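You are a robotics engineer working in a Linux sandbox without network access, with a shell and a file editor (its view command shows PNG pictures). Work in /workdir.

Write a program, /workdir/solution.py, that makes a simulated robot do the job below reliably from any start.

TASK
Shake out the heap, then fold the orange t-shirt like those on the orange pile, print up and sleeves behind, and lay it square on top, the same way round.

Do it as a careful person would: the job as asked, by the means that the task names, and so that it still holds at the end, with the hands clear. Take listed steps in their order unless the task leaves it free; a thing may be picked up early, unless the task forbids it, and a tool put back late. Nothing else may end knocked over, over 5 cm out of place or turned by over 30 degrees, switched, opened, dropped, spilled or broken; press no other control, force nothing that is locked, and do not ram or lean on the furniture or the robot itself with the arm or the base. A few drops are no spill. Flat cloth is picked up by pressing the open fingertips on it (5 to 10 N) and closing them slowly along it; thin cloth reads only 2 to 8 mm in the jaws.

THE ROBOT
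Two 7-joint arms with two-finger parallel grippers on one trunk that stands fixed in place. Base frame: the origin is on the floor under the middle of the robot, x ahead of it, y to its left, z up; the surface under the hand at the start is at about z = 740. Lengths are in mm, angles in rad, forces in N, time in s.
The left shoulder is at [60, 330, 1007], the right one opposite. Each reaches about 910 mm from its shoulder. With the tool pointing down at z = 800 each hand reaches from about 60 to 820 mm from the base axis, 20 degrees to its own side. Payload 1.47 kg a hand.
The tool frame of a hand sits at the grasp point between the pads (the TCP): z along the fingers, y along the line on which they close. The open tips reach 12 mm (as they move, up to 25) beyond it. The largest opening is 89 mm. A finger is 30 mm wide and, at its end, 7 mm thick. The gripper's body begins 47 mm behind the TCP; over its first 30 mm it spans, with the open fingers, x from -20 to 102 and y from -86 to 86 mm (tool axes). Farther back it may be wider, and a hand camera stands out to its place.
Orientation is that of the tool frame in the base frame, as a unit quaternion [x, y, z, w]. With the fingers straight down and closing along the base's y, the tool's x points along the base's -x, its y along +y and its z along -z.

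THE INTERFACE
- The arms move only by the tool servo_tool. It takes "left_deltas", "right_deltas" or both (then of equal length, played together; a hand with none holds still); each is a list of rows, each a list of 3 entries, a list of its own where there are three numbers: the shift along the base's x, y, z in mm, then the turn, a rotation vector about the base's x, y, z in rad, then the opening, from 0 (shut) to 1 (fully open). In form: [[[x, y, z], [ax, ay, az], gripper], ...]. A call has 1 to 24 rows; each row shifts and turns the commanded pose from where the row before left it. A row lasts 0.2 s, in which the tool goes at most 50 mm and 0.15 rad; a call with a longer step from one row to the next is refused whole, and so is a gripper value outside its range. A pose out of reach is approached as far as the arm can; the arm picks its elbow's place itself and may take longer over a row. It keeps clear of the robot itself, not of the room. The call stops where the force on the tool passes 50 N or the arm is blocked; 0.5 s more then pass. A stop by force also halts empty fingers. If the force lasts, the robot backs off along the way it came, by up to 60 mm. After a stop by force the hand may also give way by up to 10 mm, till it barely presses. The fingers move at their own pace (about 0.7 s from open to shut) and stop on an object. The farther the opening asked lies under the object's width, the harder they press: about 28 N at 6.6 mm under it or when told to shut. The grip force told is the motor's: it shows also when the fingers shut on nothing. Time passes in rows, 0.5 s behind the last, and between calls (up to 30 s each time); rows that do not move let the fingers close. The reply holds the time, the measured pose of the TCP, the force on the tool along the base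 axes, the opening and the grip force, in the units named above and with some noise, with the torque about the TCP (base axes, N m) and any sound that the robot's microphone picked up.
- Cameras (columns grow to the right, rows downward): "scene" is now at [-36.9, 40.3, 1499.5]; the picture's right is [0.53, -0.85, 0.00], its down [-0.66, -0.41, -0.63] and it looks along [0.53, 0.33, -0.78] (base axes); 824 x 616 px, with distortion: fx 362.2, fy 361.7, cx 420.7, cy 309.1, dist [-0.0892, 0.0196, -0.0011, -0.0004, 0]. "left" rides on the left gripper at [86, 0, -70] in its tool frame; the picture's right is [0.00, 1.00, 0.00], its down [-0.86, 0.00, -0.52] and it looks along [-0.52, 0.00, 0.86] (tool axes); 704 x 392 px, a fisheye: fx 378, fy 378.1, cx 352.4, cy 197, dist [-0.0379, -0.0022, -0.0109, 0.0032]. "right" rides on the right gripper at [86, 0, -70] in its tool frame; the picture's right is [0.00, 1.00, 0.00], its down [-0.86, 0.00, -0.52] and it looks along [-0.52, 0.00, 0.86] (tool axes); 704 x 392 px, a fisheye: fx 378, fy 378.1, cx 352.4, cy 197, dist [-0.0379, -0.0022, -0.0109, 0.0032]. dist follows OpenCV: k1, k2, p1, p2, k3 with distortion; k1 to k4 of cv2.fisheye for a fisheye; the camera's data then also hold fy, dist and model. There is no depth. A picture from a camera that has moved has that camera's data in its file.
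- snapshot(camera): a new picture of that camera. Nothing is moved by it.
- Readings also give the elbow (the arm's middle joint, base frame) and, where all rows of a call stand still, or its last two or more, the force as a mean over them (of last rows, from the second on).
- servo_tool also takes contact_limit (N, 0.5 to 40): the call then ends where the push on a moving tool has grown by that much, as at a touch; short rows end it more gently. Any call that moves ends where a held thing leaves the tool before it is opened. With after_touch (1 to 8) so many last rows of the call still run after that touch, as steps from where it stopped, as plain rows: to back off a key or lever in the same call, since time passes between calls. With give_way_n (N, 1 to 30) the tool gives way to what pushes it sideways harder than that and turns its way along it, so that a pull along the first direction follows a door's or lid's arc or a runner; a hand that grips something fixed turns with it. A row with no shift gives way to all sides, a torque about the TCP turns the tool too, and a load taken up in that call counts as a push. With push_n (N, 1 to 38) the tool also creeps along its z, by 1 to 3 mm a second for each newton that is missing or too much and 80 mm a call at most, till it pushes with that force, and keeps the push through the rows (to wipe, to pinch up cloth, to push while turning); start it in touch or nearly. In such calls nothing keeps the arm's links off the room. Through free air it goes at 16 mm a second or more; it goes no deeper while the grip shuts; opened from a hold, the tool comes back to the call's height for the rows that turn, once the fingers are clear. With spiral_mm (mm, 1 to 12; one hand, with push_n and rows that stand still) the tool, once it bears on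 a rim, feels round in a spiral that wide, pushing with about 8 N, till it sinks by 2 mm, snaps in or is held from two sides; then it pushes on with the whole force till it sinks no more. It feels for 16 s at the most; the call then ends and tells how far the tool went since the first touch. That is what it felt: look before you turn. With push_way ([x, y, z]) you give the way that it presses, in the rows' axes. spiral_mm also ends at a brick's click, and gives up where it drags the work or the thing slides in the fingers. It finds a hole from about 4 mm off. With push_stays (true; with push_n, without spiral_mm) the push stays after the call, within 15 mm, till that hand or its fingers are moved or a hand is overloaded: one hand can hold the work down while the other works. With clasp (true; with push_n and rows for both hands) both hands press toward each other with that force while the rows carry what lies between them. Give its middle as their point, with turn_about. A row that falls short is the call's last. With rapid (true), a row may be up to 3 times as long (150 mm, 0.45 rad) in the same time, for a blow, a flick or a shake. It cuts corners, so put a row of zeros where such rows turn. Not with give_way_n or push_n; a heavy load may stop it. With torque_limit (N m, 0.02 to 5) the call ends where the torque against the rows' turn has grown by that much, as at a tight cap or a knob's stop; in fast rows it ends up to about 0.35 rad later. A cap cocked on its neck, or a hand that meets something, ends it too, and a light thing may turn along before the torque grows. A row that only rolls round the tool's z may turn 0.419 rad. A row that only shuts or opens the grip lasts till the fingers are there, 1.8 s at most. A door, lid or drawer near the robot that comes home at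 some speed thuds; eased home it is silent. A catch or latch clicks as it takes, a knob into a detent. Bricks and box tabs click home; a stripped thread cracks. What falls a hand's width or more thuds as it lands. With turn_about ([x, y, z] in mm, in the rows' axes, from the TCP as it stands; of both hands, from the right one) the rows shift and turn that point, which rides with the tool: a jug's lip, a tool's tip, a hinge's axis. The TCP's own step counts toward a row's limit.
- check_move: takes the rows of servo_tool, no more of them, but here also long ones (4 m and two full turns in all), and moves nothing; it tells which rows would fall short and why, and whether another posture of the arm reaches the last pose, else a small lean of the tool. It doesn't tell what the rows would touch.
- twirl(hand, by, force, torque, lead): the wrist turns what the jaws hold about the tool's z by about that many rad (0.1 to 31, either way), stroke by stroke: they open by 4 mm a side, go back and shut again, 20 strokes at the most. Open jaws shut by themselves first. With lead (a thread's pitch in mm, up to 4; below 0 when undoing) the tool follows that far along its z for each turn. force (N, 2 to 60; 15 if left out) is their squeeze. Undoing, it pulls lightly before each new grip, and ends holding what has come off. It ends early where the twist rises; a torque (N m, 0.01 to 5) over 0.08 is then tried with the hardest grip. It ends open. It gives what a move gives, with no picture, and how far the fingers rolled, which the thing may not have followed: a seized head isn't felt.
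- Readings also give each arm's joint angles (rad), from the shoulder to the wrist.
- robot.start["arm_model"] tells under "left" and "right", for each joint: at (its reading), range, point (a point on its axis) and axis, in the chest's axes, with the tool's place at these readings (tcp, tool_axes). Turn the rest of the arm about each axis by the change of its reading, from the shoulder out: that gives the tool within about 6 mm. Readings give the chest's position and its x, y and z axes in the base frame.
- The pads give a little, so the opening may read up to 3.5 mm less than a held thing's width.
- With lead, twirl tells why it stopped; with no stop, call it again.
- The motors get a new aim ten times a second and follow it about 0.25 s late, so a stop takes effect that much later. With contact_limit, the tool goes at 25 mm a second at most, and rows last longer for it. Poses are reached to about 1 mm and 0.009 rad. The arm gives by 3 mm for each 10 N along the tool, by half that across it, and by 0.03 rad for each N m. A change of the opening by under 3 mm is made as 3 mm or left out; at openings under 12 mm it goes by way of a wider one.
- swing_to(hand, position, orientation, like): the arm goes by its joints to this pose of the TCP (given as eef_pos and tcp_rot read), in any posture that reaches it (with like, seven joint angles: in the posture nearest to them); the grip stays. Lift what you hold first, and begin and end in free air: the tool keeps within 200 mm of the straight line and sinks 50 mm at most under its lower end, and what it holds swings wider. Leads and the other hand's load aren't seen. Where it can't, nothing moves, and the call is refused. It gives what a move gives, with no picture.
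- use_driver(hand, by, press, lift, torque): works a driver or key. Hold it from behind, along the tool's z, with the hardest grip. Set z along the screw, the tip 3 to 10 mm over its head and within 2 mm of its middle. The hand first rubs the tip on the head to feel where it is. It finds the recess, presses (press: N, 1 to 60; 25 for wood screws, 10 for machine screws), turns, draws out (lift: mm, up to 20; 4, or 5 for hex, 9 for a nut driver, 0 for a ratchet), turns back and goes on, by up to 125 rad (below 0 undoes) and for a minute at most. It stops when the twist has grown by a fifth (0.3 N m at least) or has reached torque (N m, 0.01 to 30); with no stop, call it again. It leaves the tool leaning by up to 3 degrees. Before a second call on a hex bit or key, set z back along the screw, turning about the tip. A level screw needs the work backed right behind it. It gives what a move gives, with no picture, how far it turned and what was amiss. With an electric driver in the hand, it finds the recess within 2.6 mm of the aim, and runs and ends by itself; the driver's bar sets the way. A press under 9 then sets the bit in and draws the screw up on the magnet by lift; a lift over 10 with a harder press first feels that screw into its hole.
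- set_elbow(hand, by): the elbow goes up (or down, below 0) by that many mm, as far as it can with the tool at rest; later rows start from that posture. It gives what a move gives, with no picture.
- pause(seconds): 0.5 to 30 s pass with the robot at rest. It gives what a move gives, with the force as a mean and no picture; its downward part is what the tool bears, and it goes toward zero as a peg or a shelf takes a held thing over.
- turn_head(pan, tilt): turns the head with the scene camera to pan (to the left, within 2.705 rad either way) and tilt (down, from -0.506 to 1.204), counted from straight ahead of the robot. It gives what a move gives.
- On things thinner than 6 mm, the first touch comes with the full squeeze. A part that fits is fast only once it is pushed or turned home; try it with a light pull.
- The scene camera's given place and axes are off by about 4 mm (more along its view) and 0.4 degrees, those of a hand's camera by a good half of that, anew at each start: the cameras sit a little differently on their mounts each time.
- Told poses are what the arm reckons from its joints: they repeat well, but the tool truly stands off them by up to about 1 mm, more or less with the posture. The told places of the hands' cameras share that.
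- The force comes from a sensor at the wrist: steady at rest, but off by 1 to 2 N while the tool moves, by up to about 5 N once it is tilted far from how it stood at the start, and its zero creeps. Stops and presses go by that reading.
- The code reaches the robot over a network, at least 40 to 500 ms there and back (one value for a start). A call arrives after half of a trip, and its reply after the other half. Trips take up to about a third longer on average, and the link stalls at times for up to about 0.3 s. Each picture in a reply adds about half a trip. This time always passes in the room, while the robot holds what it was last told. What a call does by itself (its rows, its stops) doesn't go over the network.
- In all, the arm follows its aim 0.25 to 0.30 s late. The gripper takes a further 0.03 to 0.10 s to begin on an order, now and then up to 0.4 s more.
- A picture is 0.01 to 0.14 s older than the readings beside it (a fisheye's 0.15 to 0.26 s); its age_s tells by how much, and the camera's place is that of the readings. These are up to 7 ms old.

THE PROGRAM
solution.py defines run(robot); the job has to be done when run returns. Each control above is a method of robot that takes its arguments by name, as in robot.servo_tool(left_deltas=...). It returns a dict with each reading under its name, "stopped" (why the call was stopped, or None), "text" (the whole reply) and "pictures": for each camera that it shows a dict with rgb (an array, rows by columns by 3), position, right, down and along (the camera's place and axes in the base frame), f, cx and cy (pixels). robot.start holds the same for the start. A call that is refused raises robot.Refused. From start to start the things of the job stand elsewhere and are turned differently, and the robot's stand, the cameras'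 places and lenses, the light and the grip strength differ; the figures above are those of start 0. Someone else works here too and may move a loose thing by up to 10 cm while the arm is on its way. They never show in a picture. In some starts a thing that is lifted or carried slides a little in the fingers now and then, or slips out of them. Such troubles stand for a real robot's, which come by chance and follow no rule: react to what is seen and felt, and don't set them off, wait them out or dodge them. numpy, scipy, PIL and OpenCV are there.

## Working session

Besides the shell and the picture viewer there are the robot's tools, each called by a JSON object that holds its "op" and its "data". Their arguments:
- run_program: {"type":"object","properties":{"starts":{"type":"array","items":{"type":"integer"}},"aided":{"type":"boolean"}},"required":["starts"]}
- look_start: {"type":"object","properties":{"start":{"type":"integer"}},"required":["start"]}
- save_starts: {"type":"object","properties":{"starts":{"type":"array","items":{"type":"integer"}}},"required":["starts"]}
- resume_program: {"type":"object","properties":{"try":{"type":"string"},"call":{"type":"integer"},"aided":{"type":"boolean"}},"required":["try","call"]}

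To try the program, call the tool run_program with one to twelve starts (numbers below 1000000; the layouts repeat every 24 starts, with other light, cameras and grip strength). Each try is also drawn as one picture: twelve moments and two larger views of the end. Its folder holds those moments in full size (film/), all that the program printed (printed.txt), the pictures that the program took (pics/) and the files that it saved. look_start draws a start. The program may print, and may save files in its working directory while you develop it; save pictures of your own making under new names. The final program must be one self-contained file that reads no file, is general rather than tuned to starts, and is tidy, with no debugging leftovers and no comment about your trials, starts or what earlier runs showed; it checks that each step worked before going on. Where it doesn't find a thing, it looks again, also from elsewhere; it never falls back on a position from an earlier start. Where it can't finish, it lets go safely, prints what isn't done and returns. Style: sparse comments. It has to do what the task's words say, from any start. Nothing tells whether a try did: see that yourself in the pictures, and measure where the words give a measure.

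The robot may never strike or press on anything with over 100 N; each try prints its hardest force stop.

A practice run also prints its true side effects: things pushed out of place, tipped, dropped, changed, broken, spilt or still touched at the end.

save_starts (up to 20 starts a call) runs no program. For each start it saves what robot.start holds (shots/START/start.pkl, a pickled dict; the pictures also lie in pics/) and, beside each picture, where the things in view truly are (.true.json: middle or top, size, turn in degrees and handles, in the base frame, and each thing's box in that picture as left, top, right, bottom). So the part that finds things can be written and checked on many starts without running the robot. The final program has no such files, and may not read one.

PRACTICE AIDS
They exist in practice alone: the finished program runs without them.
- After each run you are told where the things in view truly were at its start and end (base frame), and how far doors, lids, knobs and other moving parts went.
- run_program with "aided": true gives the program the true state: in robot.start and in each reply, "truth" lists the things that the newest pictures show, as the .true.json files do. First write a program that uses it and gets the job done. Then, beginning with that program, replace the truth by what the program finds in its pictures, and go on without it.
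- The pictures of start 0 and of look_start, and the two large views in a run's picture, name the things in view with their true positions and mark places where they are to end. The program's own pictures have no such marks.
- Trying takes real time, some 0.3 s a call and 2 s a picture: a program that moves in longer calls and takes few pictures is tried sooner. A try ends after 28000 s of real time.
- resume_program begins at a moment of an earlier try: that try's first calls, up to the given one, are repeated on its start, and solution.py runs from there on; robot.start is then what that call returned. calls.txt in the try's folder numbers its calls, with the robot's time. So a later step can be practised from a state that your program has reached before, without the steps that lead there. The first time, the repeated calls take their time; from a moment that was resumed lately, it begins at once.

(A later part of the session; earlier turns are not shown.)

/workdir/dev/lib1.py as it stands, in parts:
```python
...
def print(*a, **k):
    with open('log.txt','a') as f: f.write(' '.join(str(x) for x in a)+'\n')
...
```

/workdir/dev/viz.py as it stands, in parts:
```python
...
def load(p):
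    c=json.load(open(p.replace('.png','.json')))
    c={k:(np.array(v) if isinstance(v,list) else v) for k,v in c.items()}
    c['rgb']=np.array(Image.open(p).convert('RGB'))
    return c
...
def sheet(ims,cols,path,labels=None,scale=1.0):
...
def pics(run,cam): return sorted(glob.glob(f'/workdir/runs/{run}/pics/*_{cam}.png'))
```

{"op": "run_program", "data": {"starts": [1], "aided": true}}

```text
start 1: the program ran to its end; ended at 75 s after 42 calls; force stops 1, the hardest at 50 N; side effects: none; picture: runs/007_start1/film.png
truly, at the start (base frame, mm): orange t-shirt middle [419.0, 384.0, 772.0], its own corners (two of the hem, then the upper outer ends) [[422.0, 322.0, 742.0], [421.0, 371.0, 741.0], [515.0, 416.0, 741.0], [348.0, 337.0, 741.0]], the middle of its top edge [440.0, 473.0, 744.0], 20% lying open; folded orange t-shirt middle [356.0, 15.0, 771.0], turned -94.0 degrees; folded orange t-shirt middle [366.0, 14.0, 750.0], turned -97.0 degrees; card tray middle [615.0, -45.0, 762.0], turned -90.0 degrees
truly, at the end (base frame, mm): orange t-shirt middle [419.0, 384.0, 772.0], its own corners (two of the hem, then the upper outer ends) [[422.0, 322.0, 742.0], [421.0, 371.0, 741.0], [515.0, 416.0, 741.0], [348.0, 337.0, 741.0]], the middle of its top edge [440.0, 473.0, 744.0], 20% lying open; folded orange t-shirt middle [356.0, 15.0, 771.0], turned -94.0 degrees; folded orange t-shirt middle [366.0, 14.0, 750.0], turned -97.0 degrees; card tray middle [615.0, -45.0, 762.0], turned -90.0 degrees; microphone leaflet middle [823.0, 570.0, 873.0], turned -90.0 degrees
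```

```bash
cd /workdir; cat runs/007*/log.txt | sed 's/| r \[ 33[0-9].*//; s/| r \[ 32[0-9].*//' | grep -v '^  short' | cut -c1-400 | head -90
```

```text
  stopped stopped in row 6 (left hand): the force on the tool changed by as much as was asked; the commanded pose now lies on the row's line, as far along as the tool got
touch 1 t=8.9 real=12 | l [400 619 752] F [-0.2, 0.3, 0.5] w 88.9 g 0.0 
   rest t=10.2 real=13 | l [400 619 752] F [0.1, -0.1, 0.4] w 88.9 g 0.1 
  stopped stopped in row 5 (left hand): the force on the tool changed by as much as was asked; the commanded pose now lies on the row's line, as far along as the tool got
touch 0.8 t=13.7 real=19 | l [400 621 758] F [-0.1, -0.3, 0.6] w 70.7 g 0.1 
   rest t=15.0 real=20 | l [400 621 758] F [0.2, 0.2, 0.5] w 70.7 g 0.1 
  stopped stopped in row 4 (left hand): the force on the tool changed by as much as was asked; the commanded pose now lies on the row's line, as far along as the tool got
touch 0.6 t=17.8 real=23 | l [400 620 762] F [-0.6, -0.3, 1.1] w 52.8 g 0.1 
   rest t=19.1 real=25 | l [400 620 762] F [-0.2, 0.0, 0.4] w 52.8 g 0.0 
  stopped stopped in row 4 (left hand): the force on the tool changed by as much as was asked; the commanded pose now lies on the row's line, as far along as the tool got
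touch 0.45 t=21.8 real=29 | l [400 620 764] F [-0.1, 0.5, -0.1] w 39.9 g 0.0 
   rest t=23.1 real=30 | l [400 620 764] F [0.1, 0.1, 0.3] w 39.9 g 0.1 
  stopped stopped in row 4 (left hand): the force on the tool changed by as much as was asked; the commanded pose now lies on the row's line, as far along as the tool got
touch 0.3 t=25.8 real=34 | l [400 620 765] F [-0.4, 0.3, 0.1] w 27.0 g 0.0 
   rest t=27.1 real=36 | l [400 620 765] F [-0.3, 0.2, 0.3] w 27.0 g 0.1 
  stopped stopped in row 4 (left hand): the force on the tool changed by as much as was asked; the commanded pose now lies on the row's line, as far along as the tool got
touch 0.15 t=30.4 real=41 | l [401 620 765] F [-0.3, 0.3, 0.0] w 12.9 g 0.0 
   rest t=31.7 real=42 | l [401 620 765] F [0.0, 0.6, -0.1] w 12.9 g 0.1 
  stopped stopped in row 4 (left hand): the force on the tool changed by as much as was asked; the commanded pose now lies on the row's line, as far along as the tool got
touch 0 t=34.9 real=46 | l [399 620 765] F [-0.1, 0.4, -0.1] w 0.0 g 22.2 
   rest t=36.2 real=49 | l [399 620 765] F [-0.3, -0.1, -0.1] w 0.0 g 22.5 
before t=37.5 real=51 | l [400 620 764] F [-0.5, -0.2, 3.1] w 39.9 g 0.3 
push 1 t=39.0 real=53 | l [400 620 764] F [-1.0, 0.1, 2.9] w 0.0 g 22.8 
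before t=40.4 real=55 | l [400 621 764] F [-0.7, 0.3, 3.5] w 39.9 g 0.2 
push 2 t=42.9 real=60 | l [401 620 764] F [-1.3, -0.7, 6.6] w 0.0 g 20.2 
before t=44.2 real=61 | l [400 621 764] F [-1.5, -0.1, 4.6] w 39.9 g 0.1 
push 3 t=46.9 real=65 | l [399 620 764] F [-1.6, -1.6, 7.5] w 0.0 g 22.7 
before t=48.1 real=68 | l [400 621 772] F [0.1, 0.2, 0.1] w 39.9 g 0.1 
push 3 high t=50.2 real=70 | l [400 620 766] F [-0.1, 0.1, 0.1] w 0.0 g 22.7 
before t=51.5 real=72 | l [400 621 764] F [-0.9, -0.2, 5.1] w 39.9 g 0.1 
push 5 t=59.0 real=81 | l [401 621 764] F [-0.7, 0.2, 7.2] w 0.0 g 13.2 
before t=60.4 real=83 | l [399 619 764] F [-4.7, -3.5, 14.2] w 40.7 g 1.5 
  stopped stopped in row 2 (left hand): the force on the tool passed its limit at 50 N (the readings are from after the stop); the commanded pose is now the measured one
plain 3 t=62.3 real=86 | l [400 620 765] F [-0.8, -0.2, 1.2] w 15.2 g 0.1 
before t=63.6 real=88 | l [401 621 764] F [-1.5, -1.0, 6.9] w 39.9 g 0.3 
moving 4 t=65.3 real=89 | l [401 620 764] F [0.2, -0.7, 10.4] w 0.0 g 23.1 
both before t=70.8 real=95 | l [400 620 766] F [-0.5, 0.4, 0.1] w 39.9 g 0.0 | r [330 181 770] F [0.1, 0.1, -0.2] w 39.9 g 0.0
both t=72.5 real=98 | l [400 620 764] F [-0.4, 0.2, 0.3] w 0.0 g 22.6 | r [330 180 768] F [0.1, 0.1, -0.1] w 0.0 g 22.9
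time: 72.5
left_eef_pos: [400.1, 620.2, 764.3]
left_tcp_rot: [0.969, 0.246, -0.001, -0.001]
left_wrist_force: [-0.4, 0.2, 0.3]
left_mean force: [-0.42, 0.24, 0.24]
left_wrist_torque: [-0.02, -0.06, 0.0]
left_gripper_width: 0.0
left_gripper_force: 22.6
left_joint angles: [-0.49, 0.304, -0.206, 2.332, 0.119, 0.517, -0.295]
left_elbow: [174.9, 404.0, 1271.0]
right_eef_pos: [330.0, 180.4, 767.5]
right_tcp_rot: [0.969, 0.247, 0.002, 0.001]
right_wrist_force: [0.1, 0.1, -0.1]
right_mean force: [0.15, 0.14, -0.05]
right_wrist_torque: [0.0, 0.03, 0.0]
right_gripper_width: 0.0
right_gripper_force: 22.9
right_joint angles: [0.813, 0.648, 0.309, 1.773, -0.276, 0.763, 0.764]
right_elbow: [197.1, -162.1, 1211.0]
left joints allow a turn about the tool's z of: [3.665, -4.014]
right joints allow a turn about the tool's z of: [2.967, -4.189]
chest position: [-0.1, -0.0, 1006.9]
chest axes: [[1.0, 0.0, 0.0], [0.0, 1.0, 0.0], [0.0, 0.0, 1.0]]
head pan, tilt: [0.771, 0.848]
stops so far: 1, the hardest at 50 N
{'stopped': None, 'text': 'left hand would fall short: row 1 (row 1: the arm is stretched; short by 189.0 mm and 0.0 rad; no clear posture reaches the last pose from here)', 'left hand would fall short': 'row 1 (row 1: the arm is stretched; short by 189.0 mm and 0.0 rad; no clear posture reaches the last pose from here)', 'truth': [{'name': 'orange t-shirt', 'centre': [419.0, 384.0, 772.0], 'corne
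```

View /workdir/pics/a.png

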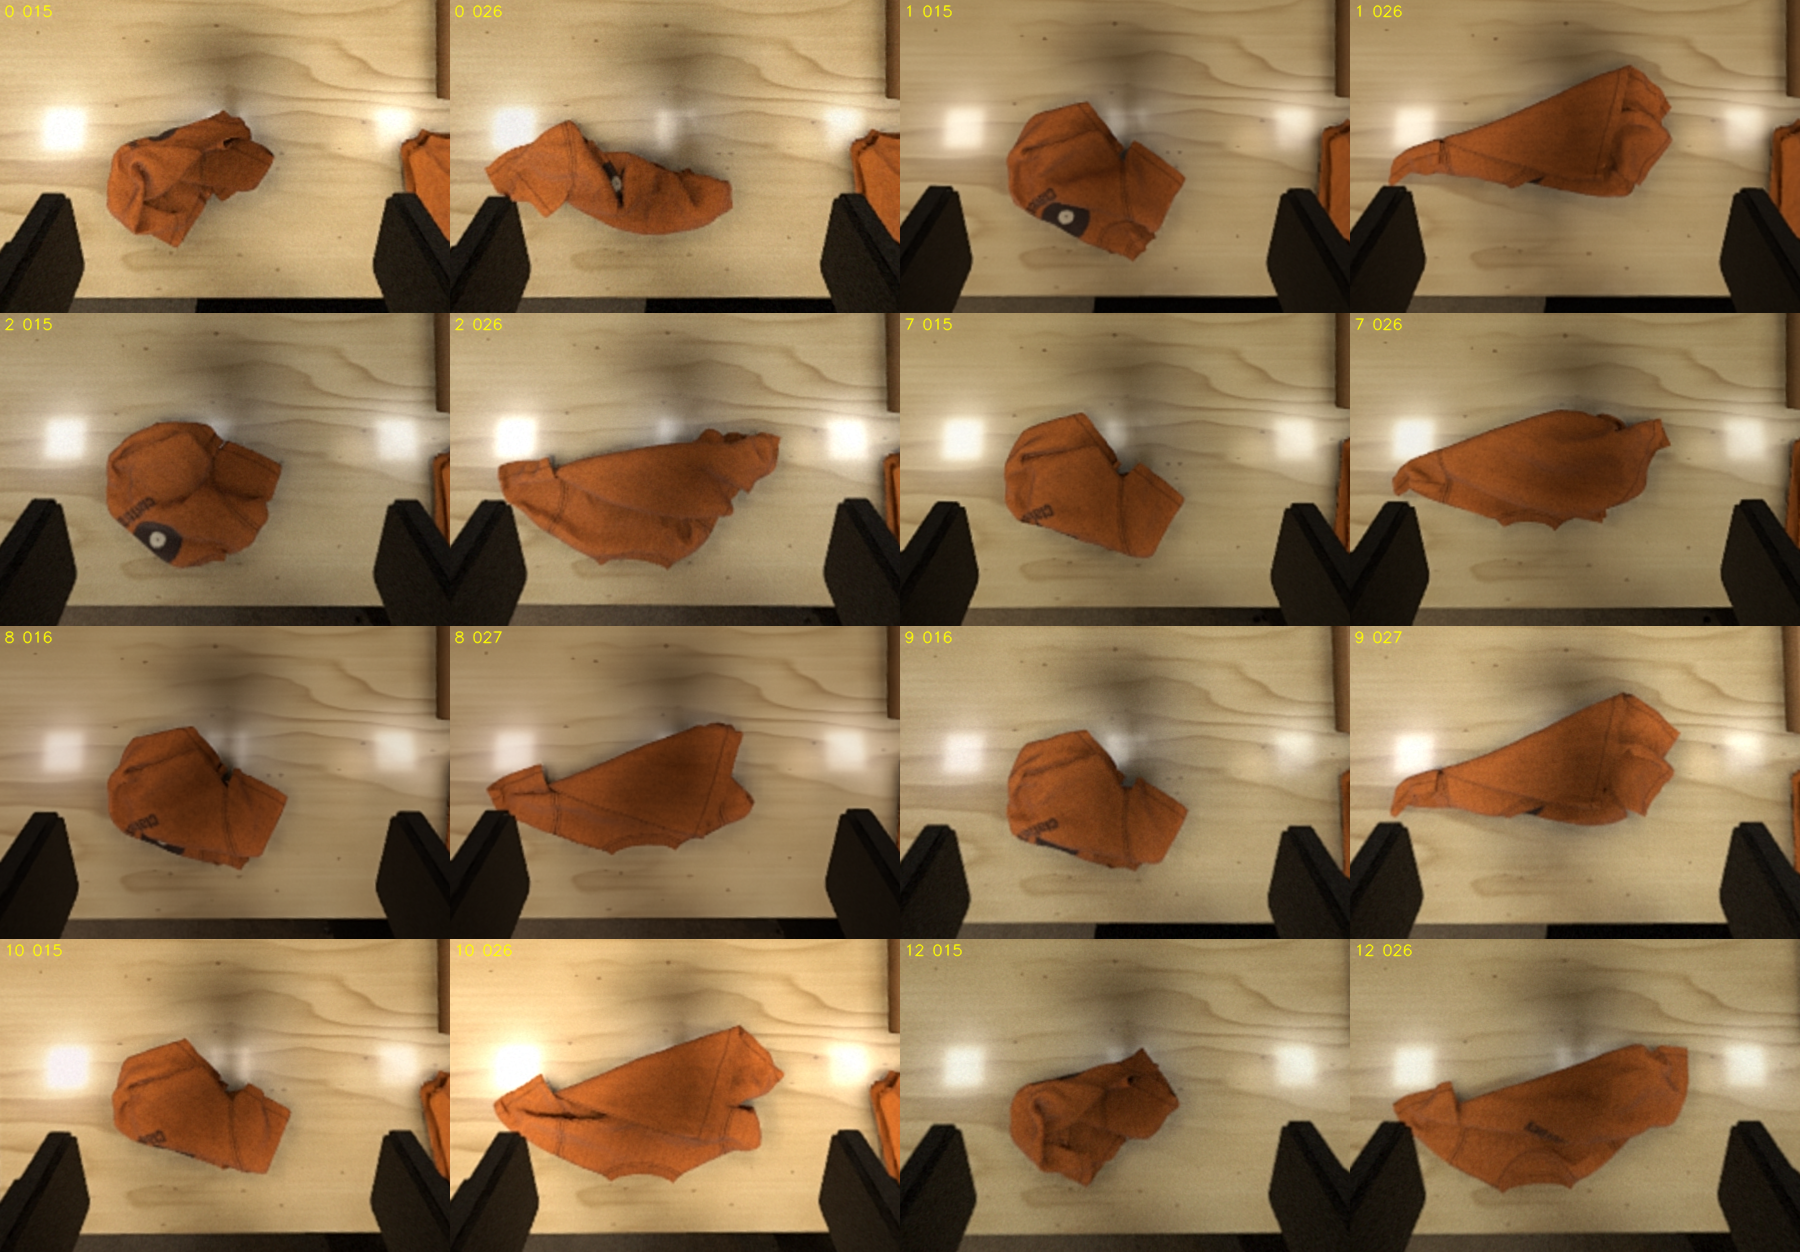

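```bash
cd /workdir/dev; cat > vision.py <<'E'
MM = 1.5
ORIGIN = np.array([60.0, -330.0])
GRID = np.stack(np.meshgrid(np.arange(660), np.arange(860)), -1) * MM + ORIGIN


def disc(mm):
    n = 2 * int(round(mm / MM)) + 1
    return cv2.getStructuringElement(cv2.MORPH_ELLIPSE, (n, n))


def morph(mask, op, mm):
    return cv2.morphologyEx(mask.astype(np.uint8), op, disc(mm)) > 0


def sample(image, points):
    px = (np.asarray(points, float) - ORIGIN) / MM
    return ndimage.map_coordinates(image, [px[..., 1], px[..., 0]], order=1, mode='nearest')


def project(picture, points):
    """Pixels of base-frame points in a hand camera's fisheye picture."""
    d = points - picture['position']
    x, y, z = (d @ np.asarray(picture[k]) for k in ('right', 'down', 'along'))
    r = np.hypot(x, y) + 1e-9
    t = np.arctan2(r, z)
    scale = np.minimum(t, 1.3) * np.polyval([*picture['dist'][::-1], 1], np.minimum(t, 1.3) ** 2) / r
    return picture['f'] * x * scale + picture['cx'], picture['fy'] * y * scale + picture['cy']


def top_view(pictures, height=5.0):
    """The pictures blended into one view from above of the plane at that height."""
    points = np.dstack([GRID, np.full(GRID.shape[:2], TABLE + height)])
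    total, weights = 0.0, 0.0
    for picture in pictures:
        u, v = (c.astype(np.float32) for c in project(picture, points))
        rows, cols = picture['rgb'].shape[:2]
        usable = np.zeros((rows, cols), np.uint8)
        usable[4:int(0.58 * rows), 35:-35] = 1
        usable[4:-4, int(0.36 * cols):int(0.64 * cols)] = 1
        weight = cv2.remap(cv2.distanceTransform(usable, cv2.DIST_L2, 3), u, v, cv2.INTER_LINEAR)
        weight = weight[..., None] ** 4
        total = total + weight * cv2.remap(picture['rgb'], u, v, cv2.INTER_CUBIC)
        weights = weights + weight
    return (total / (weights + 1e-6)).astype(np.float32)


def redness(view):
    soft = cv2.GaussianBlur(view, (0, 0), 1.0)
    return (soft[..., 0] - soft[..., 1]) / (soft[..., 0] + soft[..., 1] + 8)


def cloth_mask(view):
    """Orange cloth with its print, and the print's dark ink alone."""
    red = redness(view)
    light = cv2.GaussianBlur(view[..., 0], (0, 0), 1.0)
    lit = light > 0.4 * np.percentile(light[light > 0], 80)
    wood = np.median(red[lit])
    orange = np.median(red[lit & (red > wood + 0.7 * (np.percentile(red[lit], 99) - wood))])
    cloth = morph(red > wood + 0.55 * (orange - wood), cv2.MORPH_OPEN, 3)
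    dark = (light > 0) & (light < 0.55 * np.median(light[cloth & lit])) & ~cloth
    blue = cv2.GaussianBlur(view[..., 2], (0, 0), 1.5)
    ink = morph(dark & (blue > 0.45 * light), cv2.MORPH_OPEN, 3) & morph(cloth, cv2.MORPH_CLOSE, 45)
    return ndimage.binary_fill_holes(morph(cloth | ink, cv2.MORPH_CLOSE, 2)), ink


def blobs(mask, least=12000):
    labels, n = ndimage.label(mask)
    sizes = np.bincount(labels.ravel())[1:] * MM ** 2
    return [labels == k + 1 for k in np.argsort(-sizes) if sizes[k] > least]


def outline(mask, step=2.0):
    """The mask's edge, anticlockwise from above, at even steps."""
    contours, _ = cv2.findContours(mask.astype(np.uint8), cv2.RETR_EXTERNAL, cv2.CHAIN_APPROX_NONE)
    line = max(contours, key=len)[:, 0] * MM + ORIGIN
    if cv2.contourArea(line.astype(np.float32), True) < 0:
        line = line[::-1]
    line = ndimage.gaussian_filter1d(line, 1.0, axis=0, mode='wrap')
    line = np.vstack([line, line[:1]])
    run = np.append(0, np.cumsum(np.linalg.norm(np.diff(line, axis=0), axis=1)))
    even = np.arange(0, run[-1], step)
    return np.stack([np.interp(even, run, line[:, k]) for k in (0, 1)], 1)


def bends(line, reach):
    """How far the outline turns outward at each point, in rad."""
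    before, after = line - np.roll(line, reach, 0), np.roll(line, -reach, 0) - line
    return wrap(np.arctan2(after[:, 1], after[:, 0]) - np.arctan2(before[:, 1], before[:, 0]))


def corners(line, reach=6, least=0.5):
    bend = bends(line, reach)
    return np.flatnonzero((bend == ndimage.maximum_filter1d(bend, 2 * reach + 1, mode='wrap')) & (bend > least))


def seams(view):
    """Depth of thin dark lines, as a share of the brightness round them."""
    light = np.log(cv2.GaussianBlur(view[..., 0] + view[..., 1], (0, 0), 1.0) + 5)
    return cv2.morphologyEx(light, cv2.MORPH_BLACKHAT, disc(6))


def find_collars(line):
    """Notches in the outline that are shaped like the neck opening, best first."""
    found, n, tips = [], len(line), corners(line)
    for i in tips:
        for j in tips:
            span = (j - i) % n
            width = np.linalg.norm(line[j] - line[i])
            if not (70 < width < 122 and 2 * span < 1.35 * width + 10):
                continue
            across = unit(line[j] - line[i])
            frame = np.array([across, left_of(across)])
            middle = (line[i] + line[j]) / 2
            u, v = frame @ (line[np.arange(i, i + span + 1) % n] - middle).T
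            arc = 1 - np.abs(2 * u / width) ** 2.6
            dip = (arc @ v) / (arc @ arc)
            error = np.sqrt(np.mean((v - dip * arc) ** 2))
            if not (6 < dip < 28 and error < 3.2):
                continue
            sides = []
            for start, way in ((i, -1), (j, 1)):
                edge = line[(start + way * np.arange(8, 48)) % n]
                first = frame @ unit(edge[16] - edge[0])
                slope = np.arctan2(first[1], way * first[0])
                off = np.abs((edge - edge[0]) @ left_of(first @ frame))
                bad = np.flatnonzero(off > 4 + 0.25 * np.maximum(0, 2 * np.arange(40) - 32))
                straight = 16 + 2 * (bad[0] if len(bad) else 40)
                sides.append((edge[-1], slope, straight if 0.05 < slope < 0.95 else 0))
            found.append(dict(middle=middle, frame=frame, width=width, dip=dip, error=error, sides=sides))
    return sorted(found, key=lambda c: c['error'] - 0.03 * sum(s[2] for s in c['sides']))
E
cat > head.py <<'E'
import cv2
import numpy as np
from scipy import ndimage, optimize
from scipy.spatial.transform import Rotation

TABLE = 740.0


def unit(v):
    return np.asarray(v, float) / (np.linalg.norm(v) + 1e-9)


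def polar(a):
    return np.array([np.cos(a), np.sin(a)])


def angle(v):
    return float(np.arctan2(v[1], v[0]))


def left_of(v):
    return np.array([-v[1], v[0]])


def wrap(a, period=2 * np.pi):
    return (a + period / 2) % period - period / 2


def at(xy, height):
    return np.array([xy[0], xy[1], TABLE + height])


E
cat > vv.py <<'E'
from viz import load, pics, sheet, Image, glob, os, re, json, pickle
exec(open('/workdir/dev/head.py').read()); exec(open('/workdir/dev/vision.py').read())
np.set_printoptions(suppress=True, precision=2, linewidth=200)
def px(p): return np.round((np.asarray(p)-ORIGIN)/MM).astype(np.int32)
def draw(view, lines=(), pts=(), centre=None, size=(560,700), gain=1.0):
    im=np.clip(view*gain,0,255).astype(np.uint8).copy()
    for l,c in lines: cv2.polylines(im,[px(l)],True,c,1)
    for p,c in pts: cv2.circle(im,tuple(int(a) for a in px(p)),4,c,1)
    if centre is not None:
        im=cv2.copyMakeBorder(im,300,300,300,300,cv2.BORDER_CONSTANT)
        c=px(centre)+300; a,b=int(size[0]/MM/2),int(size[1]/MM/2)
        im=im[c[1]-b:c[1]+b,c[0]-a:c[0]+a]
    return np.ascontiguousarray(im.transpose(1,0,2)[::-1,::-1])
E
python3 - <<'E'
from vv import *
ims=[];lab=[]
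for s in (0,1,2,3,6,7,8,9,10,11,12,15):
    for p in pics(f'006_start{s}','left')[3:5]:
        c=load(p); v=top_view([c]); m,ink=cloth_mask(v)
        m&=GRID[...,1]>c['position'][1]-300
        bl=blobs(m)[0]; l=outline(bl); cs=find_collars(l)
        pts=[]
        for k in cs:
            print(s,p[-12:-9],np.array([k['width'],k['dip'],k['error']]),np.array([x[1:] for x in k['sides']]).ravel())
            pts+=[(k['middle'],(0,255,0))]+[(x[0],(0,0,255)) for x in k['sides']]
        v[ink]=(0,255,255)
        ims.append(draw(v,[(l,(255,255,255))],pts,l.mean(0),(440,560))); lab.append(f'{s} {p[-12:-9]}')
sheet(ims,5,'../pics/a.png',lab)
E
```

```text
1 038 [80.26  7.68  1.74] [ 0.67 96.    0.53 24.  ]
2 026 [105.7   10.28   0.84] [ 0.39 76.    0.57 94.  ]
3 026 [99.7  10.18  0.55] [ 0.47 96.    0.47 96.  ]
3 038 [81.91 16.02  0.76] [ 0.34 96.    0.31 96.  ]
6 026 [97.88 15.46  0.99] [ 0.28 78.    0.08 86.  ]
7 026 [82.51  8.27  0.89] [ 0.23 74.    0.26 96.  ]
7 026 [72.31 10.64  1.64] [ 0.3  96.    0.44 22.  ]
7 039 [86.85 13.48  0.81] [ 0.45 96.   -0.34  0.  ]
8 027 [101.92   9.28   0.52] [ 0.33 84.    0.16 96.  ]
9 040 [103.84  10.25   0.59] [ 0.54 88.    0.45 96.  ]
10 026 [99.98  9.87  0.8 ] [ 0.31 86.    0.5  96.  ]
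11 027 [70.19 13.45  2.6 ] [ 0.59 94.    0.7  96.  ]
11 040 [74.08  7.9   2.06] [ 0.72 28.    2.16  0.  ]
12 026 [106.32   9.65   0.44] [ 0.54 84.    0.44 96.  ]
12 038 [107.83   9.09   0.65] [ 0.51 82.    0.44 96.  ]
15 026 [102.33  12.46   0.49] [ 0.32 64.    0.44 96.  ]
15 026 [75.67 16.68  1.88] [-0.36  0.    0.17 96.  ]
15 039 [102.55  12.16   0.59] [ 0.26 36.    0.4  96.  ]
```

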